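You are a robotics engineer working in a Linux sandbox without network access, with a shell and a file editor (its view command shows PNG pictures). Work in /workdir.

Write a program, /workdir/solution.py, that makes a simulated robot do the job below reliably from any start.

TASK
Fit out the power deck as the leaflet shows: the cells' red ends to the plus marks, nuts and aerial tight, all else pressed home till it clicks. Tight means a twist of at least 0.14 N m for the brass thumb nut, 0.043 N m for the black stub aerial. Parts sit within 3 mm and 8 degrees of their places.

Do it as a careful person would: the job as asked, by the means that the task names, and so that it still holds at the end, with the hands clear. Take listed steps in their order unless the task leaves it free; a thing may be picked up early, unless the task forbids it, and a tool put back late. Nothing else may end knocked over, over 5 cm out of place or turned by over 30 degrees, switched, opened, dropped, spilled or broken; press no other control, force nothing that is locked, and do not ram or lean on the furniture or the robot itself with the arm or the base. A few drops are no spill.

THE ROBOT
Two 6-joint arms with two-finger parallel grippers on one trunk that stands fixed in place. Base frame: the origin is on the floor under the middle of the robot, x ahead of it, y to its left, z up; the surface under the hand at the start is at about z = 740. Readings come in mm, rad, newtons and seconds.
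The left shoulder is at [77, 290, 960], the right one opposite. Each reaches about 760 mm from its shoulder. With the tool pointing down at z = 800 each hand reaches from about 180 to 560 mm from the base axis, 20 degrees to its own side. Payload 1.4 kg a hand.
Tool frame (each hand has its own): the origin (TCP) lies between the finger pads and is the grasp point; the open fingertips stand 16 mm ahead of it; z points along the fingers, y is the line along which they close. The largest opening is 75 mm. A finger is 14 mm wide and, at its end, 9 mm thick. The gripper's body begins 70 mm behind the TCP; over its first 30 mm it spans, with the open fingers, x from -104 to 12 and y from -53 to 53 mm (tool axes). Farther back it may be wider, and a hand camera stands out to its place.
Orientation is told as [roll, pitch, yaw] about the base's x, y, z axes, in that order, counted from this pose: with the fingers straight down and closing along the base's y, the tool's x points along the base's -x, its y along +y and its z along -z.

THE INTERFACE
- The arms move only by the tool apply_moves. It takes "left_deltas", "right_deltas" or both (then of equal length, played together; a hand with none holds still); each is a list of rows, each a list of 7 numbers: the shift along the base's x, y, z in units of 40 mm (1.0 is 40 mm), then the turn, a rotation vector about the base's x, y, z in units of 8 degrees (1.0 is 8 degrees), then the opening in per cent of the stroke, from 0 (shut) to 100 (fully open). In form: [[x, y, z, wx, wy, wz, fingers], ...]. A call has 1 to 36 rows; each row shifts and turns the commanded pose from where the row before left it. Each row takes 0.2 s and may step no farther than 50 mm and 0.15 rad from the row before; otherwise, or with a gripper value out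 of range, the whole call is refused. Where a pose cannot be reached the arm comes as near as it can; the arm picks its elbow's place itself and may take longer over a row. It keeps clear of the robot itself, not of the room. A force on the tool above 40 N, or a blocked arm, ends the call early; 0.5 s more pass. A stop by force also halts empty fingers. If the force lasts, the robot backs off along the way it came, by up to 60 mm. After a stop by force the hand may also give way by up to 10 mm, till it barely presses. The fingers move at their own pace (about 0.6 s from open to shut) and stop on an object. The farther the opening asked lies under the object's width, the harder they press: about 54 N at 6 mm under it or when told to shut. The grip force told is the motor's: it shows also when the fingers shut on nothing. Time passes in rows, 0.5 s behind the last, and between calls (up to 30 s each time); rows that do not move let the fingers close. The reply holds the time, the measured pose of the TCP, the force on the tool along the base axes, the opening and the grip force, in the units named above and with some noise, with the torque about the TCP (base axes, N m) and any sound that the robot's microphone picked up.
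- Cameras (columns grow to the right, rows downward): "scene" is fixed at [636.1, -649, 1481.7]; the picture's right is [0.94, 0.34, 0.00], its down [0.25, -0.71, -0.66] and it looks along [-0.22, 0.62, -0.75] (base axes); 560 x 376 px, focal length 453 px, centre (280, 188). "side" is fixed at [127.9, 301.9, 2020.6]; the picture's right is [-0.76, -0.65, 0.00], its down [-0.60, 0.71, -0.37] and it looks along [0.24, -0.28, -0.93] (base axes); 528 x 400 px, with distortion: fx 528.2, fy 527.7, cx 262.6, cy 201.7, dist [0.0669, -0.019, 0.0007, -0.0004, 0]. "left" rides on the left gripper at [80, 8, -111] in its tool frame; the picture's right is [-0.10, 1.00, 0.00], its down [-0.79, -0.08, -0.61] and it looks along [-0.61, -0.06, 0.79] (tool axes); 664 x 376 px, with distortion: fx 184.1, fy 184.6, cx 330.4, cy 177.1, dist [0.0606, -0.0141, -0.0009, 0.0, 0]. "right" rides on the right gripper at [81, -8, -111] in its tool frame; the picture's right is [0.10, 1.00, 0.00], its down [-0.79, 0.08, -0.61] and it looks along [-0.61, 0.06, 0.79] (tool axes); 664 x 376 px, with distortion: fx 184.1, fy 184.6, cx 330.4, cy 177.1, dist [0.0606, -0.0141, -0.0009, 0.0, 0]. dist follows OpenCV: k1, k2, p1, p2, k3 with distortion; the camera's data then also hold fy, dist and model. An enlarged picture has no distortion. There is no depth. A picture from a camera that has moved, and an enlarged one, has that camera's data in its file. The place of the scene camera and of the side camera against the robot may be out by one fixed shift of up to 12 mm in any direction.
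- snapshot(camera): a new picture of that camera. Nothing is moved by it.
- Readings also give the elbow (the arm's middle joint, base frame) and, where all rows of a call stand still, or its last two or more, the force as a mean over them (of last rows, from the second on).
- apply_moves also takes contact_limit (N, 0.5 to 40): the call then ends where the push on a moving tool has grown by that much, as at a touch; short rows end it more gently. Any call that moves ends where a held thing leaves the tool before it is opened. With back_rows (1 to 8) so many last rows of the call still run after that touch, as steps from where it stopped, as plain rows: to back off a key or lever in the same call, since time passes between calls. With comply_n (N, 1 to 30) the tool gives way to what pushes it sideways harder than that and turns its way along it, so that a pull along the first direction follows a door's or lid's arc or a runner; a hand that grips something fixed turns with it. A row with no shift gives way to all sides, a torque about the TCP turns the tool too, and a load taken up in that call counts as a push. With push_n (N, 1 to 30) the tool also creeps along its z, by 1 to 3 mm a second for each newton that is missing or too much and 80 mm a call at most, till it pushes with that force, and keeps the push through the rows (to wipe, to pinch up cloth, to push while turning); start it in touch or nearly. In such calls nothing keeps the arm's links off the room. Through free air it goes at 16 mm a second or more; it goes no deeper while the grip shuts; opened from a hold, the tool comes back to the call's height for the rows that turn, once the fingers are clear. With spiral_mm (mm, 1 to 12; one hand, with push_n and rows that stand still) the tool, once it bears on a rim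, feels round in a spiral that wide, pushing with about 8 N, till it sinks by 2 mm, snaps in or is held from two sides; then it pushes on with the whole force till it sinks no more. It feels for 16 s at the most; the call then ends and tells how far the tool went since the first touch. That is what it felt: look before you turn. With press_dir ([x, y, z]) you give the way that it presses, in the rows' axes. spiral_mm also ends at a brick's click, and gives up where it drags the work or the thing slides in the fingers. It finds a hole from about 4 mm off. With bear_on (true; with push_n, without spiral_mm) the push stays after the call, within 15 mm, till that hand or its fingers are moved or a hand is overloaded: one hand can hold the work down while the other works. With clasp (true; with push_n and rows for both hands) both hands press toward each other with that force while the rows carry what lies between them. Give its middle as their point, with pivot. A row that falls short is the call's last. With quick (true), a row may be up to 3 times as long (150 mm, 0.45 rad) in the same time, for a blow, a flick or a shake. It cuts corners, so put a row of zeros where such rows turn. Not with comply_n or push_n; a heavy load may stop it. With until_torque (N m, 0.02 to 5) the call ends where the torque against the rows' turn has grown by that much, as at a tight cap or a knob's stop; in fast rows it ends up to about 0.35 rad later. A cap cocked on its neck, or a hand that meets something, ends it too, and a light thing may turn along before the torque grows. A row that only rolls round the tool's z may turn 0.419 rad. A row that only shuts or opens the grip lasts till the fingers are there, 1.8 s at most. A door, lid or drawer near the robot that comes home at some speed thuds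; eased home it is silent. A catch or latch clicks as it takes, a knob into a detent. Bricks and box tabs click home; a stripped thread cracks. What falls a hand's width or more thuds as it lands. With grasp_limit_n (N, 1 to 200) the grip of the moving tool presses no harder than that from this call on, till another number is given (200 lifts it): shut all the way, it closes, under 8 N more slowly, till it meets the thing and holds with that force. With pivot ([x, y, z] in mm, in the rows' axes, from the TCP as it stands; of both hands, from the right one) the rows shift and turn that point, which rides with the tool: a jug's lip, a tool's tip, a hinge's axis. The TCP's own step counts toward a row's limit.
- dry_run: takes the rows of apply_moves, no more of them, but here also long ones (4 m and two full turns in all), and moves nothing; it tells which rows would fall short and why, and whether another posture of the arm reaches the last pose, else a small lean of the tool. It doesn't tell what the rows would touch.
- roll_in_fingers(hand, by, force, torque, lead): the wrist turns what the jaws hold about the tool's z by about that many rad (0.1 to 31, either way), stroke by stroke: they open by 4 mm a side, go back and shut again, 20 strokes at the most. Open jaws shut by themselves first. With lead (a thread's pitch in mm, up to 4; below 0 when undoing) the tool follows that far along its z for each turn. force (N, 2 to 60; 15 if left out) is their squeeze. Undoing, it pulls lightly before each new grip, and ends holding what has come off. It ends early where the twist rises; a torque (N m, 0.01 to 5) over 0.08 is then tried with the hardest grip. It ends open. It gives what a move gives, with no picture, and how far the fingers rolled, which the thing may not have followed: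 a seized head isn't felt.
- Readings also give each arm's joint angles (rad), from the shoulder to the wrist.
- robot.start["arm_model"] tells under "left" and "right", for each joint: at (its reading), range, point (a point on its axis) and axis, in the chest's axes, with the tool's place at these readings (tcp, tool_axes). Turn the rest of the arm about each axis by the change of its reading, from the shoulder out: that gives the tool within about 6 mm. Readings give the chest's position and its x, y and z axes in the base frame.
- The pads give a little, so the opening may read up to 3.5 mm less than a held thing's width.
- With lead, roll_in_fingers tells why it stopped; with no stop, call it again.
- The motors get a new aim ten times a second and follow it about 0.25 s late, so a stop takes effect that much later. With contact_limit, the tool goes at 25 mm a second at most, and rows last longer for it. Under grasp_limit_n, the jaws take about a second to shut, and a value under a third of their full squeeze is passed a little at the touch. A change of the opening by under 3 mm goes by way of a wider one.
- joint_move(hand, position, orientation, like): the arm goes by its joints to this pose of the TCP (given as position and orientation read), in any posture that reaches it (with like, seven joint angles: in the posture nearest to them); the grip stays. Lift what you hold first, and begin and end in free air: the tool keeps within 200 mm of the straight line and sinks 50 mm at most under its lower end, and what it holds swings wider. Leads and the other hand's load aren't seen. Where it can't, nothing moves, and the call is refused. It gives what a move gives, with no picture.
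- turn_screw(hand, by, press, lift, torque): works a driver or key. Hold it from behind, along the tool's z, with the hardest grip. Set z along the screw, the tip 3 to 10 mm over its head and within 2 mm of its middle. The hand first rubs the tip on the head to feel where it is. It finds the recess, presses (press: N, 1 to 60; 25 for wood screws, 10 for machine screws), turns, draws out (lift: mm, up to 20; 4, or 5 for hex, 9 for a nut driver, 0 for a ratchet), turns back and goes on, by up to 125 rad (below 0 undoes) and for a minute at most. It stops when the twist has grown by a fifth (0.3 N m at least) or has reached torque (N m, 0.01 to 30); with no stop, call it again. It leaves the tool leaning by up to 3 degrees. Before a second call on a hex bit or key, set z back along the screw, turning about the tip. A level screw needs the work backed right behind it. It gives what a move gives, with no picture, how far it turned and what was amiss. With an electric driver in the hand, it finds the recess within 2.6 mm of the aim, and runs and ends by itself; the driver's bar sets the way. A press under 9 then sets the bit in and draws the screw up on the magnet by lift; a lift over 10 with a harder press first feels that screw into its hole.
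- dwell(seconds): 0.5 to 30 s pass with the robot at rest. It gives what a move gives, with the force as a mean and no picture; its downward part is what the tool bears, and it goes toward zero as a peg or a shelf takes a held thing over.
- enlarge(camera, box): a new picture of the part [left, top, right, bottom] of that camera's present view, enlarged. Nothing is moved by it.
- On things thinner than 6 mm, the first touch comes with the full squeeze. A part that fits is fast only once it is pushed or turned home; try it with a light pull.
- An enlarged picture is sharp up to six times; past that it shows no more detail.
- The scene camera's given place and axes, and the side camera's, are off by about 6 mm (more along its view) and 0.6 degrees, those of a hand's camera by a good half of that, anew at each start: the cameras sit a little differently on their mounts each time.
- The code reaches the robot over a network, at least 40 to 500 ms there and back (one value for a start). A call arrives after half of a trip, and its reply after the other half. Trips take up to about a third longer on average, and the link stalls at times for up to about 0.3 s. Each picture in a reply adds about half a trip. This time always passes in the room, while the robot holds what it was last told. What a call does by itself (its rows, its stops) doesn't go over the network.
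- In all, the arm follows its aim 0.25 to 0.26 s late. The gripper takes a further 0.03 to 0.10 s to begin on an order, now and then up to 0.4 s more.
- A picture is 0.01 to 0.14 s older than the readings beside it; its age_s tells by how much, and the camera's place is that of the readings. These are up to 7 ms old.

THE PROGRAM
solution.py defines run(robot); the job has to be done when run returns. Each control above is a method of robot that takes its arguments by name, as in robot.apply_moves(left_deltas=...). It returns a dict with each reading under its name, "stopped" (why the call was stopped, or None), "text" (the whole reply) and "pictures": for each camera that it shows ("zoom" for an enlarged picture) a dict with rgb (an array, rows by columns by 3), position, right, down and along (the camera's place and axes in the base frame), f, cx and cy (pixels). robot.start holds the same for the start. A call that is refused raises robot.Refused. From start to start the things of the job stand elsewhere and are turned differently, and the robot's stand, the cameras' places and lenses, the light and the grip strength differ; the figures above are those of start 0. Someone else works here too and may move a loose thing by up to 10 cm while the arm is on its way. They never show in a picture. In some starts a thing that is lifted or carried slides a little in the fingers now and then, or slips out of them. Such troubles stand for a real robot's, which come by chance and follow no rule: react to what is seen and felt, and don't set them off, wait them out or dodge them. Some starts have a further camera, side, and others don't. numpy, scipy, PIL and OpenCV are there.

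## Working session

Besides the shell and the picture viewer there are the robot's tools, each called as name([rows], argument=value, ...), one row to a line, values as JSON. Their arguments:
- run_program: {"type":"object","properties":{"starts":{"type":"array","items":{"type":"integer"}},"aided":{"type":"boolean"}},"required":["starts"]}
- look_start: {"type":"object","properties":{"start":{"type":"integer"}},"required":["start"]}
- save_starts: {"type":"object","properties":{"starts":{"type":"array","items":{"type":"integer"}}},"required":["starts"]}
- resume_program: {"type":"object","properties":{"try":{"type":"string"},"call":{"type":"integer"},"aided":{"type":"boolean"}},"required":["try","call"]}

Start 0 reads:
t: 0.0
left_position: [302.5, 141.6, 980.2]
left_orientation: [-0.002, 0.0, -0.003]
left_contact_force: [0.3, 0.1, 0.2]
left_wrist_torque: [-0.03, -0.02, -0.02]
left_finger_gap: 74.9
left_grip_force: 0.0
left_joint angles: [0.504, 0.211, 0.0, 1.59, 1.34, 1.569, 0.503]
left_elbow: [126.4, 265.0, 1218.4]
right_position: [308.7, -128.3, 959.0]
right_orientation: [0.005, -0.002, 0.0]
right_contact_force: [0.7, -0.3, 0.1]
right_wrist_torque: [0.0, -0.02, 0.01]
right_finger_gap: 74.8
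right_grip_force: 0.0
right_joint angles: [0.529, 0.255, 0.0, 1.62, 1.262, 1.567, 0.529]
right_elbow: [134.3, -255.1, 1211.6]
chest position: [-0.0, -0.0, 959.8]
chest axes: [[1.0, -0.0004, 0.0], [0.0004, 1.0, 0.0], [0.0, 0.0, 1.0]]
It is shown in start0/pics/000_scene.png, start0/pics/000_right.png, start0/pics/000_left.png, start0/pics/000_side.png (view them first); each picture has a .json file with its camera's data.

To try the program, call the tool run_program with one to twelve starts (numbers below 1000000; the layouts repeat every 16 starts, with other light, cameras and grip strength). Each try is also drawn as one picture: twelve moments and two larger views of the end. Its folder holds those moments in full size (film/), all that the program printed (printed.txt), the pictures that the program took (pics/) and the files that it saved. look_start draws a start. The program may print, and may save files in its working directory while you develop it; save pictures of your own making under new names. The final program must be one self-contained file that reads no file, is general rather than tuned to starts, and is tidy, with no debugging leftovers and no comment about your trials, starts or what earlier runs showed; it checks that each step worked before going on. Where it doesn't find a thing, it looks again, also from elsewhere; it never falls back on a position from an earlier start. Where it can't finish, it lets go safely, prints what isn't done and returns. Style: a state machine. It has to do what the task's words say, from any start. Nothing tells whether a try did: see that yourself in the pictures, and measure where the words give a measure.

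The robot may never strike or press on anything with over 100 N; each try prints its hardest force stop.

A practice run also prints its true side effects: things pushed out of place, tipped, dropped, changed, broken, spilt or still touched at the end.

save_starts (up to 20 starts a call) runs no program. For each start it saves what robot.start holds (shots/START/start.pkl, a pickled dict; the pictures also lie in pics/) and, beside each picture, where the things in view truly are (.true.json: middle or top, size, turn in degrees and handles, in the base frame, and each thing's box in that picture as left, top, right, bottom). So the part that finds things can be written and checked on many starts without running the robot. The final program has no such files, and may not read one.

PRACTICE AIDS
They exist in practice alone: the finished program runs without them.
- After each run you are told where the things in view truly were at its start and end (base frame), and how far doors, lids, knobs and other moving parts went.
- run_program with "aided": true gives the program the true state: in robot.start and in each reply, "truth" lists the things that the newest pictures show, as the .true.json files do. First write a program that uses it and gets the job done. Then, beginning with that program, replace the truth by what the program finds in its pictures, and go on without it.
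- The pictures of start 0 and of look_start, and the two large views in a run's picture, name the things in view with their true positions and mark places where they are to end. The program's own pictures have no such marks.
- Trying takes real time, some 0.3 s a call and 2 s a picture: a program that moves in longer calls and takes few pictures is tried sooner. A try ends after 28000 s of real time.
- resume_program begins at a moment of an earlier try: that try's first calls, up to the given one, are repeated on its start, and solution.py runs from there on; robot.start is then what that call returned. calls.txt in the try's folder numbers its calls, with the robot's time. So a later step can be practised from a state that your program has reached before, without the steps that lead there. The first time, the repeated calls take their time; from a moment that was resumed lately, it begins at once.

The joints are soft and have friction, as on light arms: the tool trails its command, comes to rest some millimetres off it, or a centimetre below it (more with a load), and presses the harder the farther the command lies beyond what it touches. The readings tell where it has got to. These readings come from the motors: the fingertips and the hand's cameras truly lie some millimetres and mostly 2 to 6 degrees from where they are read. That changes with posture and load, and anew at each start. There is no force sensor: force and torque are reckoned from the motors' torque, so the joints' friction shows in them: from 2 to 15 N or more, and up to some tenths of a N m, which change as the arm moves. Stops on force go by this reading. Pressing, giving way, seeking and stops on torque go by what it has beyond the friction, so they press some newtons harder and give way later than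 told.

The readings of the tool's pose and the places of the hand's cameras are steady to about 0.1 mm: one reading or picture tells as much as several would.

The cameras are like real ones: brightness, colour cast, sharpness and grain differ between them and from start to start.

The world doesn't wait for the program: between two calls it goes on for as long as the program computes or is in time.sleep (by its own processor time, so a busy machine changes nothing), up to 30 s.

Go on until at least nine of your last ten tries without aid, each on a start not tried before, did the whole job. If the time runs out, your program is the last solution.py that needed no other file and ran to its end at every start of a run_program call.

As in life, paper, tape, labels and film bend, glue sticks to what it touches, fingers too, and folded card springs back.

```bash
cd /workdir; ls -laR . | head -60; nproc; free -g; python3 -c "import sys, numpy, scipy, cv2, PIL; print(sys.version, numpy.__version__, scipy.__version__, cv2.__version__, PIL.__version__)"; pip list 2>/dev/null
```

```text
.:
total 16
drwxr-xr-x  4 agent agent 4096 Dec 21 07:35 .
drwxr-xr-x 22 root  root  4096 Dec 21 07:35 ..
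drwxr-xr-x  2 agent agent 4096 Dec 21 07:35 pics
drwxr-xr-x  3 agent agent 4096 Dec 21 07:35 start0

./pics:
total 8
drwxr-xr-x 2 agent agent 4096 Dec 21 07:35 .
drwxr-xr-x 4 agent agent 4096 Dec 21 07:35 ..

./start0:
total 12
drwxr-xr-x 3 agent agent 4096 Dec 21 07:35 .
drwxr-xr-x 4 agent agent 4096 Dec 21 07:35 ..
drwxr-xr-x 2 agent agent 4096 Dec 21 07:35 pics

./start0/pics:
total 1360
drwxr-xr-x 2 agent agent   4096 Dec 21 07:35 .
drwxr-xr-x 3 agent agent   4096 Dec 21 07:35 ..
-rw-r--r-- 1 agent agent    271 Jan  1  1970 000_left.json
-rw-r--r-- 1 agent agent 337973 Jan  1  1970 000_left.png
-rw-r--r-- 1 agent agent    273 Jan  1  1970 000_right.json
-rw-r--r-- 1 agent agent 366451 Jan  1  1970 000_right.png
-rw-r--r-- 1 agent agent    193 Jan  1  1970 000_scene.json
-rw-r--r-- 1 agent agent 330136 Jan  1  1970 000_scene.png
-rw-r--r-- 1 agent agent    274 Jan  1  1970 000_side.json
-rw-r--r-- 1 agent agent 324152 Jan  1  1970 000_side.png
2
               total        used        free      shared  buff/cache   available
Mem:               3           0           3           0           0           3
Swap:              0           0           0
3.13.15 (main, Aug  5 2026, 12:25:43) [GCC 15.3.0] 2.3.5 1.16.1 4.12.0 12.3.0
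```

View /workdir/start0/pics/000_scene.png

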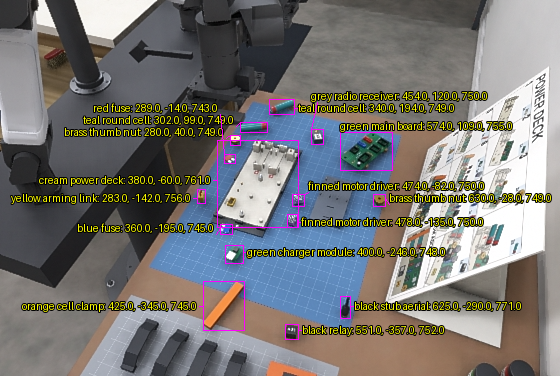

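View /workdir/start0/pics/000_right.png

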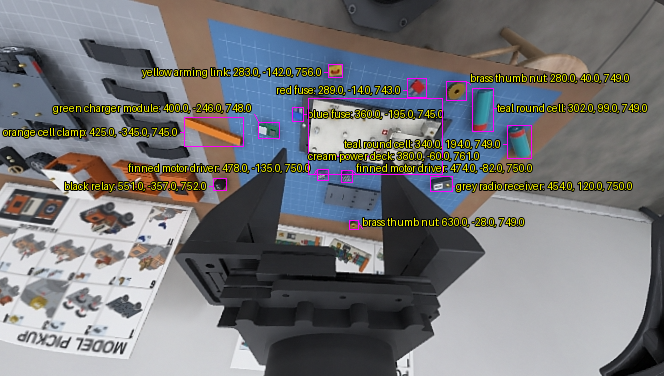

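View /workdir/start0/pics/000_left.png

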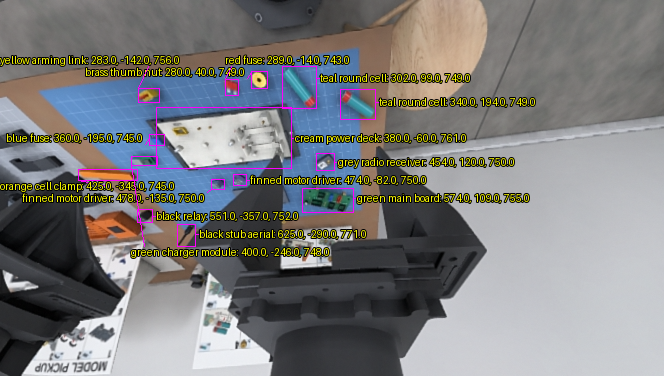

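View /workdir/start0/pics/000_side.png

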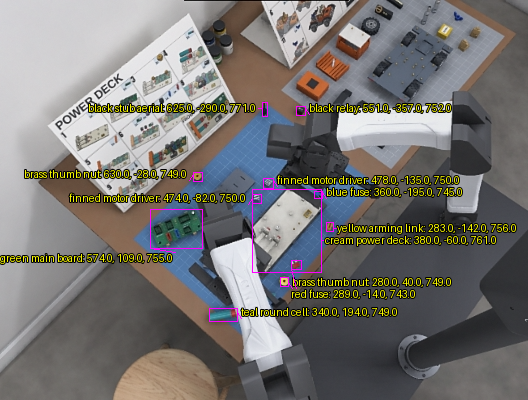

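save_starts(starts=[0,1,2,3,4,5,6,7,8,9,10,11,12,13,14,15])

```text
shots/0: start.pkl, pics/000_scene.true.json, pics/000_right.true.json, pics/000_left.true.json, pics/000_side.true.json
shots/1: start.pkl, pics/000_scene.true.json, pics/000_right.true.json, pics/000_left.true.json, pics/000_side.true.json
shots/2: start.pkl, pics/000_scene.true.json, pics/000_right.true.json, pics/000_left.true.json, pics/000_side.true.json
shots/3: start.pkl, pics/000_scene.true.json, pics/000_right.true.json, pics/000_left.true.json, pics/000_side.true.json
shots/4: start.pkl, pics/000_scene.true.json, pics/000_right.true.json, pics/000_left.true.json, pics/000_side.true.json
shots/5: start.pkl, pics/000_scene.true.json, pics/000_right.true.json, pics/000_left.true.json, pics/000_side.true.json
shots/6: start.pkl, pics/000_scene.true.json, pics/000_right.true.json, pics/000_left.true.json, pics/000_side.true.json
shots/7: start.pkl, pics/000_scene.true.json, pics/000_right.true.json, pics/000_left.true.json, pics/000_side.true.json
shots/8: start.pkl, pics/000_scene.true.json, pics/000_right.true.json, pics/000_left.true.json, pics/000_side.true.json
shots/9: start.pkl, pics/000_scene.true.json, pics/000_right.true.json, pics/000_left.true.json, pics/000_side.true.json
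shots/10: start.pkl, pics/000_scene.true.json, pics/000_right.true.json, pics/000_left.true.json, pics/000_side.true.json
shots/11: start.pkl, pics/000_scene.true.json, pics/000_right.true.json, pics/000_left.true.json, pics/000_side.true.json
shots/12: start.pkl, pics/000_scene.true.json, pics/000_right.true.json, pics/000_left.true.json, pics/000_side.true.json
shots/13: start.pkl, pics/000_scene.true.json, pics/000_right.true.json, pics/000_left.true.json, pics/000_side.true.json
shots/14: start.pkl, pics/000_scene.true.json, pics/000_right.true.json, pics/000_left.true.json, pics/000_side.true.json
shots/15: start.pkl, pics/000_scene.true.json, pics/000_right.true.json, pics/000_left.true.json, pics/000_side.true.json
```

```bash
cd /workdir; cat start0/pics/*.json; python3 -m pip list 2>/dev/null; python3 -c "help('modules')" 2>/dev/null | head -100; which gcc g++ cc
```

```text
{"position": [223.1, 150.0, 1091.2], "right": [0.0997, 0.995, -0.0013], "down": [0.787, -0.0782, 0.612], "along": [0.6088, -0.0621, -0.7909], "f": 184.1, "cx": 330.4, "cy": 177.1, "fy": 184.6, "dist": [0.0606, -0.0141, -0.0009, 0.0, 0], "model": "radial", "age_s": 0.046}{"position": [227.9, -137.5, 1069.7], "right": [-0.0984, 0.9951, 0.0053], "down": [0.7856, 0.0745, 0.6142], "along": [0.6108, 0.0646, -0.7891], "f": 184.1, "cx": 330.4, "cy": 177.1, "fy": 184.6, "dist": [0.0606, -0.0141, -0.0009, 0.0, 0], "model": "radial", "age_s": 0.042}{"position": [636.1, -649.0, 1481.7], "right": [0.9419, 0.3358, 0.0], "down": [0.2518, -0.7065, -0.6614], "along": [-0.2221, 0.623, -0.75], "f": 452.9, "cx": 280.0, "cy": 188.0, "age_s": 0.043}{"position": [127.9, 301.9, 2020.6], "right": [-0.7614, -0.6482, 0.0], "down": [-0.6018, 0.7068, -0.3718], "along": [0.241, -0.2831, -0.9283], "f": 528.2, "cx": 262.6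, "cy": 201.7, "fy": 527.7, "dist": [0.0669, -0.019, 0.0007, -0.0004, 0], "model": "radial", "age_s": 0.032}
Please wait a moment while I gather a list of all available modules...

OpenGL              _stat               fcntl               readline
PIL                 _statistics         filecmp             reprlib
__future__          _string             fileinput           resource
__hello__           _strptime           fnmatch             rlcompleter
__phello__          _struct             fractions           robot_link
_abc                _suggestions        fsspec              runpy
_aix_support        _symtable           ftplib              sched
_android_support    _sysconfig          functools           scipy
_apple_support      _sysconfigdata__linux_x86_64-linux-gnu gc                  secrets
_ast                _testbuffer         genericpath         select
_asyncio            _testcapi           getopt              selectors
_bisect             _testclinic         getpass             shelve
_blake2             _testclinic_limited gettext             shlex
_bz2                _testexternalinspection glfw                shutil
_codecs             _testimportmultiple glob                signal
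_codecs_cn          _testinternalcapi   graphlib            site
_codecs_hk          _testlimitedcapi    grp                 smtplib
_codecs_iso2022     _testmultiphase     gzip                socket
_codecs_jp          _testsinglephase    hashlib             socketserver
_codecs_kr          _thread             heapq               sqlite3
_codecs_tw          _threading_local    hmac                sre_compile
_collections        _tokenize           html                sre_constants
_collections_abc    _tracemalloc        http                sre_parse
_colorize           _typing             idlelib             ssl
_compat_pickle      _uuid               imaplib             stat
_compression        _warnings           importlib           statistics
_contextvars        _weakref            importlib_resources string
_csv                _weakrefset         inspect             stringprep
_ctypes             _xxtestfuzz         io                  struct
_ctypes_test        _zoneinfo           ipaddress           subprocess
_curses             abc                 itertools           symtable
_curses_panel       absl                json                sys
_datetime           antigravity         keyword             sysconfig
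_dbm                argparse            linecache           syslog
_decimal            array               locale              tabnanny
_elementtree        ast                 logging             tarfile
_functools          asyncio             lzma                tempfile
_gdbm               atexit              mailbox             termios
_hashlib            base64              marshal             test
_heapq              bdb                 math                textwrap
_imp                binascii            mimetypes           this
_interpchannels     bisect              mmap                threading
_interpqueues       builtins            modulefinder        time
_interpreters       bz2                 mujoco              timeit
_io                 cProfile            multiprocessing     tkinter
_ios_support        calendar            netrc               token
_json               cmath               ntpath              tokenize
_locale             cmd                 nturl2path          tomllib
_lsprof             code                numbers             trace
_lzma               codecs              numpy               traceback
_markupbase         codeop              opcode              tracemalloc
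_md5                collections         operator            tty
_multibytecodec     colorsys            optparse            turtle
_multiprocessing    compileall          os                  turtledemo
_opcode             concurrent          pathlib             types
_opcode_metadata    configparser        pdb                 typing
_operator           contextlib          pickle              typing_extensions
_osx_support        contextvars         pickletools         unicodedata
_pickle             copy                pkgutil             unittest
_posixshmem         copyreg             platform            urllib
_posixsubprocess    csv                 plistlib            uuid
_py_abc             ctypes              poplib              venv
_pydatetime         curses              posix               warnings
_pydecimal          cv2                 posixpath           wave
_pyio               dataclasses         pprint              weakref
_pylong             datetime            profile             webbrowser
_pyrepl             dbm                 pstats              wsgiref
_queue              decimal             pty                 xml
_random             difflib             pwd                 xmlrpc
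_sha1               dis                 py_compile          xxlimited
_sha2               doctest             pyclbr              xxlimited_35
_sha3               email               pydoc               xxsubtype
_signal             encodings           pydoc_data          zipapp
_sitebuiltins       ensurepip           pyexpat             zipfile
_socket             enum                queue               zipimport
_sqlite3            errno               quopri              zipp
_sre                etils               random              zlib
_ssl                faulthandler        re                  zoneinfo

Enter any module name to get more help.  Or, type "modules spam" to search
for modules whose name or summary contain the string "spam".
which: no gcc in (/usr/local/sbin:/usr/local/bin:/usr/sbin:/usr/bin:/sbin:/bin)
which: no g++ in (/usr/local/sbin:/usr/local/bin:/usr/sbin:/usr/bin:/sbin:/bin)
which: no cc in (/usr/local/sbin:/usr/local/bin:/usr/sbin:/usr/bin:/sbin:/bin)
```

```bash
cd /workdir; ls shots/0 shots/0/pics; python3 -c "
import json
for t in json.load(open('shots/0/pics/000_scene.true.json')): print(t)
" ; cat shots/0/pics/000_scene.true.json | head -c 600; python3 -c "
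import pickle
s=pickle.load(open('shots/0/start.pkl','rb'))
for k,v in s.items():
    if k=='pictures':
        for c,p in v.items(): print(c,{a:(b.shape if hasattr(b,'shape') and b.ndim==3 else b) for a,b in p.items()})
    else: print(k,v)
"
```

```text
shots/0:
pics
start.pkl

shots/0/pics:
000_left.json
000_left.png
000_left.true.json
000_right.json
000_right.png
000_right.true.json
000_scene.json
000_scene.png
000_scene.true.json
000_side.json
000_side.png
000_side.true.json
time_s
things
{"time_s": 0.0, "things": [{"name": "green main board", "centre": [574.0, 109.0, 755.0], "size": [120.0, 58.0, 11.0], "yaw": -115.0, "tilt": 0, "foot_top_z": [750.0, 761.0], "box": [340, 132, 392, 170]}, {"name": "brass thumb nut", "centre": [280.0, 40.0, 749.0], "size": [22.0, 22.0, 18.0], "yaw": 147.0, "tilt": 0, "foot_top_z": [740.0, 758.0], "box": [230, 135, 240, 145]}, {"name": "brass thumb nut", "centre": [630.0, -28.0, 749.0], "size": [22.0, 22.0, 18.0], "yaw": -55.0, "tilt": 0, "foot_top_z": [740.0, 758.0], "box": [373, 194, 385, 206]}, {"name": "teal round cell", "centre": [340.0, 194stopped None
text t: 0.0
left_position: [302.5, 141.6, 980.2]
left_orientation: [-0.002, 0.0, -0.003]
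left_contact_force: [0.3, 0.1, 0.2]
left_wrist_torque: [-0.03, -0.02, -0.02]
left_finger_gap: 74.9
left_grip_force: 0.0
left_joint angles: [0.504, 0.211, 0.0, 1.59, 1.34, 1.569, 0.503]
left_elbow: [126.4, 265.0, 1218.4]
right_position: [308.7, -128.3, 959.0]
right_orientation: [0.005, -0.002, 0.0]
right_contact_force: [0.7, -0.3, 0.1]
right_wrist_torque: [0.0, -0.02, 0.01]
right_finger_gap: 74.8
right_grip_force: 0.0
right_joint angles: [0.529, 0.255, 0.0, 1.62, 1.262, 1.567, 0.529]
right_elbow: [134.3, -255.1, 1211.6]
chest position: [-0.0, -0.0, 959.8]
chest axes: [[1.0, -0.0004, 0.0], [0.0004, 1.0, 0.0], [0.0, 0.0, 1.0]]
t 0.0
left_position [302.5, 141.6, 980.2]
left_orientation [-0.002, 0.0, -0.003]
left_contact_force [0.3, 0.1, 0.2]
left_wrist_torque [-0.03, -0.02, -0.02]
left_finger_gap 74.9
left_grip_force 0.0
left_joint angles [0.504, 0.211, 0.0, 1.59, 1.34, 1.569, 0.503]
left_elbow [126.4, 265.0, 1218.4]
right_position [308.7, -128.3, 959.0]
right_orientation [0.005, -0.002, 0.0]
right_contact_force [0.7, -0.3, 0.1]
right_wrist_torque [0.0, -0.02, 0.01]
right_finger_gap 74.8
right_grip_force 0.0
right_joint angles [0.529, 0.255, 0.0, 1.62, 1.262, 1.567, 0.529]
right_elbow [134.3, -255.1, 1211.6]
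chest position [-0.0, -0.0, 959.8]
chest axes [[1.0, -0.0004, 0.0], [0.0004, 1.0, 0.0], [0.0, 0.0, 1.0]]
scene {'position': array([ 636.1, -649. , 1481.7]), 'right': array([0.9419, 0.3358, 0.    ]), 'down': array([ 0.2518, -0.7065, -0.6614]), 'along': array([-0.2221,  0.623 , -0.75  ]), 'f': 452.9, 'cx': 280.0, 'cy': 188.0, 'age_s': 0.043, 'rgb': (376, 560, 3)}
right {'position': array([ 227.9, -137.5, 1069.7]), 'right': array([-0.0984,  0.9951,  0.0053]), 'down': array([0.7856, 0.0745, 0.6142]), 'along': array([ 0.6108,  0.0646, -0.7891]), 'f': 184.1, 'cx': 330.4, 'cy': 177.1, 'fy': 184.6, 'dist': array([ 0.0606, -0.0141, -0.0009,  0.    ,  0.    ]), 'model': 'radial', 'age_s': 0.042, 'rgb': (376, 664, 3)}
left {'position': array([ 223.1,  150. , 1091.2]), 'right': array([ 0.0997,  0.995 , -0.0013]), 'down': array([ 0.787 , -0.0782,  0.612 ]), 'along': array([ 0.6088, -0.0621, -0.7909]), 'f': 184.1, 'cx': 330.4, 'cy': 177.1, 'fy': 184.6, 'dist': array([ 0.0606, -0.0141, -0.0009,  0.    ,  0.    ]), 'model': 'radial', 'age_s': 0.046, 'rgb': (376, 664, 3)}
side {'position': array([ 127.9,  301.9, 2020.6]), 'right': array([-0.7614, -0.6482,  0.    ]), 'down': array([-0.6018,  0.7068, -0.3718]), 'along': array([ 0.241 , -0.2831, -0.9283]), 'f': 528.2, 'cx': 262.6, 'cy': 201.7, 'fy': 527.7, 'dist': array([ 0.0669, -0.019 ,  0.0007, -0.0004,  0.    ]), 'model': 'radial', 'age_s': 0.032, 'rgb': (400, 528, 3)}
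arm_model {'left': {'at': [0.50457, 0.21049, 0.0, 1.59034, 1.34059, 1.56975, 0.50196], 'range': [[-2.58309, 3.01942], [-1.53589, 2.05949], [0.0, 0.0], [0.03491, 3.05433], [-1.53589, 1.53589], [0.03491, 3.10669], [-2.05949, 2.05949]], 'point': [[60.0, 300.0, -40.9], [77.5, 290.3, 0.0], [77.5, 290.3, 0.0], [125.8, 263.7, 258.2], [346.6, 141.7, 260.7], [381.2, 122.6, 186.7], [346.6, 141.7, 151.4]], 'axis': [[0.0, 0.0, -1.0], [0.4834, 0.8754, 0.0], [0.0, 0.0, 0.0], [0.4834, 0.8754, 0.0], [0.4834, 0.8754, 0.0], [0.8754, -0.4834, 0.0001], [0.0004, 0.0011, 1.0]], 'slides': [False, False, False, False, False, False, False], 'tcp': [302.5, 141.7, 20.4], 'tool_axes': [[-1.0, 0.0026, 0.0004], [0.0026, 1.0, -0.0011], [-0.0004, -0.0011, -1.0]]}, 'right': {'at': [0.52901, 0.25482, 0.0, 1.61967, 1.2624, 1.56731, 0.52849], 'range': [[-2.58309, 3.01942], [-1.53589, 2.05949], [0.0, 0.0], [0.03491, 3.05433], [-1.53589, 1.53589], [0.03491, 3.10669], [-2.05949, 2.05949]], 'point': [[60.0, -300.0, -40.9], [77.3, -289.9, 0.0], [77.3, -289.9, 0.0], [134.7, -256.3, 255.5], [352.0, -129.2, 239.4], [386.4, -109.1, 165.6], [352.4, -128.9, 130.1]], 'axis': [[0.0, 0.0, 1.0], [-0.5047, 0.8633, 0.0], [0.0, 0.0, 0.0], [-0.5047, 0.8633, 0.0], [-0.5047, 0.8633, 0.0], [-0.8633, -0.5047, -0.0046], [0.0022, 0.0054, -1.0]], 'slides': [False, False, False, False, False, False, False], 'tcp': [308.7, -128.2, -1.0], 'tool_axes': [[-1.0, -0.0006, -0.0022], [-0.0006, 1.0, 0.0054], [0.0022, 0.0054, -1.0]]}}
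```

```bash
cd /workdir; python3 -c "
import json,glob
for s in range(16):
    seen={}
    for c in ['scene','side','left','right']:
        try: d=json.load(open(f'shots/{s}/pics/000_{c}.true.json'))
        except: continue
        for t in d['things']:
            t.pop('box',None)
            seen[(t['name'],tuple(t.get('centre',[])))]=t
    print('--- start',s)
    if s<3:
        for k in sorted(seen): print(seen[k])
    else:
        print([(k[0].split()[-1],k[1][:2],seen[k]['yaw'],seen[k]['tilt']) for k in sorted(seen)])
"
```

```text
--- start 0
{'name': 'black relay', 'centre': [551.0, -357.0, 752.0], 'size': [18.0, 16.0, 25.0], 'yaw': -170.0, 'tilt': 0, 'foot_top_z': [740.0, 765.0]}
{'name': 'black stub aerial', 'centre': [625.0, -290.0, 771.0], 'size': [15.0, 15.0, 62.0], 'yaw': 174.0, 'tilt': 0, 'foot_top_z': [740.0, 802.0]}
{'name': 'blue fuse', 'centre': [360.0, -195.0, 745.0], 'size': [6.0, 19.0, 20.0], 'yaw': 90.0, 'tilt': 90, 'foot_top_z': [740.0, 751.0]}
{'name': 'brass thumb nut', 'centre': [280.0, 40.0, 749.0], 'size': [22.0, 22.0, 18.0], 'yaw': 147.0, 'tilt': 0, 'foot_top_z': [740.0, 758.0]}
{'name': 'brass thumb nut', 'centre': [630.0, -28.0, 749.0], 'size': [22.0, 22.0, 18.0], 'yaw': -55.0, 'tilt': 0, 'foot_top_z': [740.0, 758.0]}
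{'name': 'cream power deck', 'centre': [380.0, -60.0, 761.0], 'size': [220.0, 100.0, 34.0], 'yaw': -90.0, 'tilt': 0, 'foot_top_z': [744.0, 778.0]}
{'name': 'finned motor driver', 'centre': [474.0, -82.0, 750.0], 'size': [16.0, 22.0, 20.0], 'yaw': 122.0, 'tilt': 0, 'foot_top_z': [740.0, 760.0]}
{'name': 'finned motor driver', 'centre': [478.0, -135.0, 750.0], 'size': [16.0, 22.0, 20.0], 'yaw': 5.0, 'tilt': 0, 'foot_top_z': [740.0, 760.0]}
{'name': 'green charger module', 'centre': [400.0, -246.0, 748.0], 'size': [33.0, 22.0, 16.0], 'yaw': -98.0, 'tilt': 0, 'foot_top_z': [740.0, 756.0]}
{'name': 'green main board', 'centre': [574.0, 109.0, 755.0], 'size': [120.0, 58.0, 11.0], 'yaw': -115.0, 'tilt': 0, 'foot_top_z': [750.0, 761.0]}
{'name': 'grey radio receiver', 'centre': [454.0, 120.0, 750.0], 'size': [36.0, 22.0, 21.0], 'yaw': 119.0, 'tilt': 0, 'foot_top_z': [740.0, 761.0]}
{'name': 'orange cell clamp', 'centre': [425.0, -345.0, 745.0], 'size': [16.0, 94.0, 11.0], 'yaw': -14.0, 'tilt': 0, 'foot_top_z': [740.0, 751.0]}
{'name': 'red fuse', 'centre': [289.0, -14.0, 743.0], 'size': [6.0, 19.0, 20.0], 'yaw': 155.0, 'tilt': 90, 'foot_top_z': [740.0, 746.0]}
{'name': 'teal round cell', 'centre': [302.0, 99.0, 749.0], 'size': [65.0, 18.0, 18.0], 'yaw': 29.0, 'tilt': 0, 'foot_top_z': [740.0, 758.0]}
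{'name': 'teal round cell', 'centre': [340.0, 194.0, 749.0], 'size': [65.0, 18.0, 18.0], 'yaw': -130.0, 'tilt': 0, 'foot_top_z': [740.0, 758.0]}
{'name': 'yellow arming link', 'centre': [283.0, -142.0, 756.0], 'size': [19.0, 12.0, 33.0], 'yaw': -74.0, 'tilt': 0, 'foot_top_z': [740.0, 773.0]}
--- start 1
{'name': 'black relay', 'centre': [286.0, 23.0, 752.0], 'size': [18.0, 16.0, 25.0], 'yaw': 64.0, 'tilt': 0, 'foot_top_z': [740.0, 765.0]}
{'name': 'black stub aerial', 'centre': [596.0, -137.0, 771.0], 'size': [15.0, 15.0, 62.0], 'yaw': 145.0, 'tilt': 0, 'foot_top_z': [740.0, 802.0]}
{'name': 'blue fuse', 'centre': [555.0, -230.0, 743.0], 'size': [6.0, 19.0, 20.0], 'yaw': 15.0, 'tilt': 90, 'foot_top_z': [740.0, 746.0]}
{'name': 'brass thumb nut', 'centre': [454.0, 242.0, 749.0], 'size': [22.0, 22.0, 18.0], 'yaw': 72.0, 'tilt': 0, 'foot_top_z': [740.0, 758.0]}
{'name': 'brass thumb nut', 'centre': [465.0, 160.0, 749.0], 'size': [22.0, 22.0, 18.0], 'yaw': -178.0, 'tilt': 0, 'foot_top_z': [740.0, 758.0]}
{'name': 'finned motor driver', 'centre': [306.0, -110.0, 750.0], 'size': [16.0, 22.0, 20.0], 'yaw': 84.0, 'tilt': 0, 'foot_top_z': [740.0, 760.0]}
{'name': 'finned motor driver', 'centre': [353.0, -177.0, 750.0], 'size': [16.0, 22.0, 20.0], 'yaw': 135.0, 'tilt': 0, 'foot_top_z': [740.0, 760.0]}
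{'name': 'green charger module', 'centre': [519.0, -278.0, 748.0], 'size': [33.0, 22.0, 16.0], 'yaw': -169.0, 'tilt': 0, 'foot_top_z': [740.0, 756.0]}
{'name': 'green main board', 'centre': [544.0, 176.0, 755.0], 'size': [120.0, 58.0, 11.0], 'yaw': -102.0, 'tilt': 0, 'foot_top_z': [750.0, 761.0]}
{'name': 'grey radio receiver', 'centre': [284.0, 132.0, 750.0], 'size': [36.0, 22.0, 21.0], 'yaw': 62.0, 'tilt': 0, 'foot_top_z': [740.0, 761.0]}
{'name': 'orange cell clamp', 'centre': [467.0, -219.0, 745.0], 'size': [16.0, 94.0, 11.0], 'yaw': -65.0, 'tilt': 0, 'foot_top_z': [740.0, 751.0]}
{'name': 'pickup rear right wheel', 'centre': [352.0, -494.0, 766.0], 'moves': 'turns', 'axis': [1.0, 0.0, 0.0], 'pivot': [352.0, -494.0, 766.0], 'now': 0.0, 'shut_open': [0.0, 360.0]}
{'name': 'red fuse', 'centre': [276.0, -68.0, 743.0], 'size': [6.0, 19.0, 20.0], 'yaw': 78.0, 'tilt': 90, 'foot_top_z': [740.0, 746.0]}
{'name': 'teal round cell', 'centre': [500.0, -106.0, 749.0], 'size': [65.0, 18.0, 18.0], 'yaw': -164.0, 'tilt': 0, 'foot_top_z': [740.0, 758.0]}
{'name': 'teal round cell', 'centre': [569.0, 36.0, 757.0], 'size': [65.0, 18.0, 18.0], 'yaw': -97.0, 'tilt': 0, 'foot_top_z': [748.0, 766.0]}
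{'name': 'yellow arming link', 'centre': [586.0, -91.0, 756.0], 'size': [19.0, 12.0, 33.0], 'yaw': 125.0, 'tilt': 0, 'foot_top_z': [740.0, 773.0]}
--- start 2
{'name': 'black mudguard', 'centre': [325.0, -355.0, 750.0], 'size': [86.0, 22.0, 21.0], 'yaw': -88.0, 'tilt': 0, 'foot_top_z': [740.0, 761.0]}
{'name': 'black relay', 'centre': [283.0, 34.0, 752.0], 'size': [18.0, 16.0, 25.0], 'yaw': 180.0, 'tilt': 0, 'foot_top_z': [740.0, 765.0]}
{'name': 'black stub aerial', 'centre': [591.0, -83.0, 771.0], 'size': [15.0, 15.0, 62.0], 'yaw': 148.0, 'tilt': 0, 'foot_top_z': [740.0, 802.0]}
{'name': 'blue fuse', 'centre': [391.0, -113.0, 743.0], 'size': [6.0, 19.0, 20.0], 'yaw': -26.0, 'tilt': 90, 'foot_top_z': [740.0, 746.0]}
{'name': 'brass thumb nut', 'centre': [289.0, 199.0, 749.0], 'size': [22.0, 22.0, 18.0], 'yaw': -152.0, 'tilt': 0, 'foot_top_z': [740.0, 758.0]}
{'name': 'brass thumb nut', 'centre': [412.0, 217.0, 749.0], 'size': [22.0, 22.0, 18.0], 'yaw': 126.0, 'tilt': 0, 'foot_top_z': [740.0, 758.0]}
{'name': 'finned motor driver', 'centre': [264.0, -29.0, 750.0], 'size': [16.0, 22.0, 20.0], 'yaw': -113.0, 'tilt': 0, 'foot_top_z': [740.0, 760.0]}
{'name': 'finned motor driver', 'centre': [471.0, 43.0, 750.0], 'size': [16.0, 22.0, 20.0], 'yaw': -75.0, 'tilt': 0, 'foot_top_z': [740.0, 760.0]}
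{'name': 'green charger module', 'centre': [282.0, -96.0, 748.0], 'size': [33.0, 22.0, 16.0], 'yaw': 91.0, 'tilt': 0, 'foot_top_z': [740.0, 756.0]}
{'name': 'green main board', 'centre': [553.0, 234.0, 755.0], 'size': [120.0, 58.0, 11.0], 'yaw': -94.0, 'tilt': 0, 'foot_top_z': [750.0, 761.0]}
{'name': 'grey radio receiver', 'centre': [396.0, 274.0, 750.0], 'size': [36.0, 22.0, 21.0], 'yaw': 104.0, 'tilt': 0, 'foot_top_z': [740.0, 761.0]}
{'name': 'orange cell clamp', 'centre': [697.0, -243.0, 745.0], 'size': [16.0, 94.0, 11.0], 'yaw': 129.0, 'tilt': 0, 'foot_top_z': [740.0, 751.0]}
{'name': 'red fuse', 'centre': [345.0, 269.0, 743.0], 'size': [6.0, 19.0, 20.0], 'yaw': -82.0, 'tilt': 90, 'foot_top_z': [740.0, 746.0]}
{'name': 'teal round cell', 'centre': [486.0, 178.0, 749.0], 'size': [65.0, 18.0, 18.0], 'yaw': -102.0, 'tilt': 0, 'foot_top_z': [740.0, 758.0]}
{'name': 'teal round cell', 'centre': [487.0, -123.0, 749.0], 'size': [65.0, 18.0, 18.0], 'yaw': -58.0, 'tilt': 0, 'foot_top_z': [740.0, 758.0]}
{'name': 'yellow arming link', 'centre': [389.0, -209.0, 756.0], 'size': [19.0, 12.0, 33.0], 'yaw': -55.0, 'tilt': 0, 'foot_top_z': [740.0, 773.0]}
--- start 3
[('relay', (428.0, 84.0), 143.0, 0), ('aerial', (595.0, -117.0), -169.0, 0), ('fuse', (443.0, -172.0), -101.0, 90), ('nut', (218.0, 82.0), 26.0, 0), ('nut', (567.0, 0.0), -50.0, 0), ('deck', (330.0, -10.0), -90.0, 0), ('driver', (463.0, -328.0), 107.0, 0), ('driver', (531.0, -181.0), -93.0, 0), ('module', (343.0, -208.0), -140.0, 0), ('board', (505.0, 181.0), -86.0, 0), ('receiver', (408.0, 177.0), -106.0, 0), ('clamp', (568.0, -310.0), -58.0, 0), ('fuse', (275.0, -260.0), -60.0, 90), ('cell', (251.0, 202.0), 69.0, 0), ('cell', (343.0, 189.0), 100.0, 0), ('link', (423.0, -10.0), -72.0, 0)]
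--- start 4Traceback (most recent call last):
  File "<string>", line 15, in <module>
    print([(k[0].split()[-1],k[1][:2],seen[k]['yaw'],seen[k]['tilt']) for k in sorted(seen)])
                                      ~~~~~~~^^^^^^^
KeyError: 'yaw'
```

```bash
cd /workdir; python3 -c "
import json,glob
for s in range(16):
    seen={}
    cams=[]
    for c in ['scene','side','left','right']:
        try: d=json.load(open(f'shots/{s}/pics/000_{c}.true.json'))
        except: continue
        cams.append(c)
        for t in d['things']:
            t.pop('box',None)
            if 'yaw' in t: seen[(t['name'],tuple(t.get('centre',[])))]=t
    print('--- start',s,cams)
    print(' '.join(f\"{k[0].split()[0]}_{k[0].split()[-1]}({k[1][0]:.0f},{k[1][1]:.0f},{k[1][2]:.0f};{seen[k]['yaw']:.0f},{seen[k]['tilt']})\" for k in sorted(seen)))
"
python3 -c "
from PIL import Image
W=Image.new('RGB',(560*3,376*3))
for s in range(9):
    W.paste(Image.open(f'shots/{s}/pics/000_scene.png').resize((560,376)),((s%3)*560,(s//3)*376))
W.save('pics/m1.png')
W=Image.new('RGB',(560*3,376*3))
for s in range(9,16):
    W.paste(Image.open(f'shots/{s}/pics/000_scene.png').resize((560,376)),(((s-9)%3)*560,((s-9)//3)*376))
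W.save('pics/m2.png')
"
```

```text
--- start 0 ['scene', 'side', 'left', 'right']
black_relay(551,-357,752;-170,0) black_aerial(625,-290,771;174,0) blue_fuse(360,-195,745;90,90) brass_nut(280,40,749;147,0) brass_nut(630,-28,749;-55,0) cream_deck(380,-60,761;-90,0) finned_driver(474,-82,750;122,0) finned_driver(478,-135,750;5,0) green_module(400,-246,748;-98,0) green_board(574,109,755;-115,0) grey_receiver(454,120,750;119,0) orange_clamp(425,-345,745;-14,0) red_fuse(289,-14,743;155,90) teal_cell(302,99,749;29,0) teal_cell(340,194,749;-130,0) yellow_link(283,-142,756;-74,0)
--- start 1 ['scene', 'side', 'left', 'right']
black_relay(286,23,752;64,0) black_aerial(596,-137,771;145,0) blue_fuse(555,-230,743;15,90) brass_nut(454,242,749;72,0) brass_nut(465,160,749;-178,0) finned_driver(306,-110,750;84,0) finned_driver(353,-177,750;135,0) green_module(519,-278,748;-169,0) green_board(544,176,755;-102,0) grey_receiver(284,132,750;62,0) orange_clamp(467,-219,745;-65,0) red_fuse(276,-68,743;78,90) teal_cell(500,-106,749;-164,0) teal_cell(569,36,757;-97,0) yellow_link(586,-91,756;125,0)
--- start 2 ['scene', 'side', 'left', 'right']
black_mudguard(325,-355,750;-88,0) black_relay(283,34,752;180,0) black_aerial(591,-83,771;148,0) blue_fuse(391,-113,743;-26,90) brass_nut(289,199,749;-152,0) brass_nut(412,217,749;126,0) finned_driver(264,-29,750;-113,0) finned_driver(471,43,750;-75,0) green_module(282,-96,748;91,0) green_board(553,234,755;-94,0) grey_receiver(396,274,750;104,0) orange_clamp(697,-243,745;129,0) red_fuse(345,269,743;-82,90) teal_cell(486,178,749;-102,0) teal_cell(487,-123,749;-58,0) yellow_link(389,-209,756;-55,0)
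--- start 3 ['scene', 'side', 'left', 'right']
black_relay(428,84,752;143,0) black_aerial(595,-117,771;-169,0) blue_fuse(443,-172,743;-101,90) brass_nut(218,82,749;26,0) brass_nut(567,0,749;-50,0) cream_deck(330,-10,761;-90,0) finned_driver(463,-328,750;107,0) finned_driver(531,-181,750;-93,0) green_module(343,-208,748;-140,0) green_board(505,181,755;-86,0) grey_receiver(408,177,750;-106,0) orange_clamp(568,-310,745;-58,0) red_fuse(275,-260,743;-60,90) teal_cell(251,202,749;69,0) teal_cell(343,189,749;100,0) yellow_link(423,-10,756;-72,0)
--- start 4 ['scene', 'side', 'left', 'right']
black_relay(245,-204,752;-175,0) black_aerial(589,-186,771;164,0) blue_fuse(590,-301,743;-144,90) brass_nut(310,152,749;-113,0) brass_nut(397,208,749;-12,0) finned_driver(218,-23,750;-17,0) finned_driver(467,-209,750;-37,0) green_module(388,-194,748;-147,0) green_board(484,146,755;-95,0) grey_receiver(420,94,750;91,0) orange_clamp(430,-310,745;-82,0) red_fuse(422,-44,743;-12,90) teal_cell(564,-22,749;90,0) teal_cell(577,214,749;121,0) yellow_link(430,-107,756;41,0)
--- start 5 ['scene', 'side', 'left', 'right']
black_relay(289,123,752;117,0) black_aerial(561,-152,771;161,0) blue_fuse(496,145,743;-130,90) brass_nut(394,212,749;-27,0) brass_nut(645,38,749;-102,0) cream_deck(380,40,761;-90,0) finned_driver(466,-26,750;167,0) finned_driver(610,-224,750;-137,0) green_module(316,-124,748;-4,0) green_board(591,189,755;-103,0) grey_receiver(346,273,750;32,0) orange_clamp(404,-213,745;166,0) red_fuse(544,-259,743;-61,90) teal_cell(290,59,749;-76,0) teal_cell(474,-123,749;-96,0) yellow_link(652,-56,756;-117,0)
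--- start 6 ['scene', 'side', 'left', 'right']
black_relay(224,-228,752;78,0) black_aerial(505,-323,771;143,0) blue_fuse(237,-94,743;-137,90) brass_nut(265,121,749;46,0) brass_nut(419,96,749;-55,0) cream_deck(330,-110,761;-90,0) finned_driver(281,-433,750;-177,0) finned_driver(416,-118,750;-148,0) green_module(496,-271,748;-25,0) green_board(494,68,755;-87,0) grey_receiver(371,88,750;110,0) orange_clamp(520,-382,745;-114,0) red_fuse(593,-170,743;-29,90) teal_cell(232,45,749;72,0) teal_cell(301,56,749;55,0) yellow_link(431,-239,756;-174,0)
--- start 7 ['scene', 'side', 'left', 'right']
black_mudguard(325,-355,750;-88,0) black_relay(599,-55,752;-11,0) black_aerial(551,-116,771;-156,0) blue_fuse(619,-281,743;-4,90) brass_nut(276,-68,749;169,0) brass_nut(614,165,749;-109,0) finned_driver(308,194,750;-125,0) finned_driver(494,142,750;48,0) green_module(610,110,748;63,0) green_board(529,237,755;-88,0) grey_receiver(364,225,750;18,0) orange_clamp(466,-152,745;-105,0) red_fuse(510,-268,743;58,90) teal_cell(408,274,749;-172,0) teal_cell(472,5,749;-125,0) yellow_link(262,78,756;-175,0)
--- start 8 ['scene', 'side', 'left', 'right']
black_relay(382,-212,752;91,0) black_aerial(448,-215,771;-170,0) blue_fuse(285,-17,743;-158,90) board_rest(486,244,745;-93,0) brass_nut(384,241,749;-169,0) brass_nut(574,181,749;-65,0) finned_driver(338,-157,750;-96,0) finned_driver(529,-171,750;112,0) green_module(490,142,748;-45,0) green_board(486,244,755;-93,0) grey_receiver(626,75,750;-93,0) orange_clamp(529,-261,745;79,0) red_fuse(310,244,743;-137,90) teal_cell(286,48,749;77,0) teal_cell(514,-71,749;-67,0) yellow_link(461,-122,756;86,0)
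--- start 9 ['scene', 'side', 'left', 'right']
black_relay(468,-191,752;-33,0) black_aerial(531,-318,771;156,0) blue_fuse(369,105,743;83,90) brass_nut(289,-116,749;176,0) brass_nut(474,-140,749;84,0) cream_deck(380,-110,761;-90,0) finned_driver(286,-220,750;-59,0) finned_driver(351,-331,750;-83,0) green_module(635,-169,748;24,0) green_board(597,48,755;-100,0) grey_receiver(457,124,750;-69,0) orange_clamp(618,-379,745;175,0) red_fuse(525,-426,743;139,90) teal_cell(497,-263,749;-166,0) teal_cell(613,-240,749;163,0) yellow_link(275,-293,756;107,0)
--- start 10 ['scene', 'side', 'left', 'right']
black_relay(428,-333,752;106,0) black_aerial(531,-104,771;-170,0) blue_fuse(474,-283,743;83,90) brass_nut(210,-40,749;-157,0) brass_nut(219,200,749;-18,0) cream_deck(330,-10,761;-90,0) finned_driver(380,-183,750;-165,0) finned_driver(422,-112,750;-1,0) green_module(249,-277,748;-177,0) green_board(576,51,755;-91,0) grey_receiver(246,129,750;2,0) orange_clamp(576,-78,745;-166,0) red_fuse(284,-223,743;129,90) teal_cell(327,201,749;-3,0) teal_cell(454,-204,749;135,0) yellow_link(610,-315,756;177,0)
--- start 11 ['scene', 'side', 'left', 'right']
black_relay(558,-50,752;64,0) black_aerial(395,-222,771;159,0) blue_fuse(426,67,743;76,90) brass_nut(232,-158,749;78,0) brass_nut(528,125,749;84,0) finned_driver(420,-284,750;-79,0) finned_driver(550,-207,750;170,0) green_module(280,-219,748;136,0) green_board(448,207,755;-82,0) grey_receiver(522,187,750;-143,0) orange_clamp(588,-295,745;-57,0) red_fuse(353,-203,743;-129,90) teal_cell(265,166,749;88,0) teal_cell(287,246,749;-161,0) yellow_link(561,-90,756;-29,0)
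--- start 12 ['scene', 'side', 'left', 'right']
black_relay(658,301,752;-48,0) black_aerial(577,378,771;-140,0) blue_fuse(480,408,743;31,90) brass_nut(227,423,749;-40,0) brass_nut(362,421,749;17,0) cream_deck(346,262,761;-45,0) finned_driver(431,110,750;2,0) finned_driver(509,104,750;30,0) green_module(397,65,748;-108,0) green_board(346,536,755;-35,0) grey_receiver(234,227,750;47,0) orange_clamp(521,243,745;-6,0) red_fuse(221,364,743;121,90) teal_cell(518,431,749;-62,0) teal_cell(679,172,749;157,0) yellow_link(609,126,756;-21,0)
--- start 13 ['scene', 'side', 'left', 'right']
black_relay(399,-204,752;-167,0) black_aerial(521,-70,771;144,0) blue_fuse(584,306,743;152,90) brass_nut(459,277,749;-142,0) brass_nut(462,45,749;-105,0) finned_driver(320,-243,750;149,0) finned_driver(406,-268,750;26,0) green_module(369,-139,748;9,0) green_board(556,197,755;-90,0) grey_receiver(450,196,750;-61,0) orange_clamp(527,-217,745;-88,0) red_fuse(354,289,743;-163,90) teal_cell(485,-133,749;-102,0) teal_cell(603,-107,749;82,0) yellow_link(280,-45,756;-126,0)
--- start 14 ['scene', 'side', 'left', 'right']
black_relay(557,-110,752;-85,0) black_aerial(441,-256,771;-175,0) blue_fuse(358,233,743;-18,90) brass_nut(343,290,749;-79,0) brass_nut(647,239,749;72,0) finned_driver(471,-159,750;-129,0) finned_driver(643,-13,750;105,0) green_module(294,-82,748;-48,0) green_board(527,151,755;-101,0) grey_receiver(302,188,750;70,0) orange_clamp(583,19,745;-18,0) red_fuse(590,286,743;92,90) teal_cell(365,-216,749;-142,0) teal_cell(499,-58,757;74,0) yellow_link(289,-231,756;-153,0)
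--- start 15 ['scene', 'side', 'left', 'right']
black_mudguard(275,-405,750;-88,0) black_relay(336,-206,752;142,0) black_aerial(571,-214,771;176,0) blue_fuse(519,125,743;-172,90) brass_nut(272,229,749;-51,0) brass_nut(319,165,749;16,0) finned_driver(242,16,750;108,0) finned_driver(260,122,750;-87,0) green_module(386,-205,748;-160,0) green_board(402,209,755;-85,0) grey_receiver(490,241,750;31,0) orange_clamp(363,-296,745;-6,0) red_fuse(677,-209,743;173,90) teal_cell(426,-81,749;82,0) teal_cell(449,105,749;-1,0) yellow_link(464,-132,756;-74,0)
```

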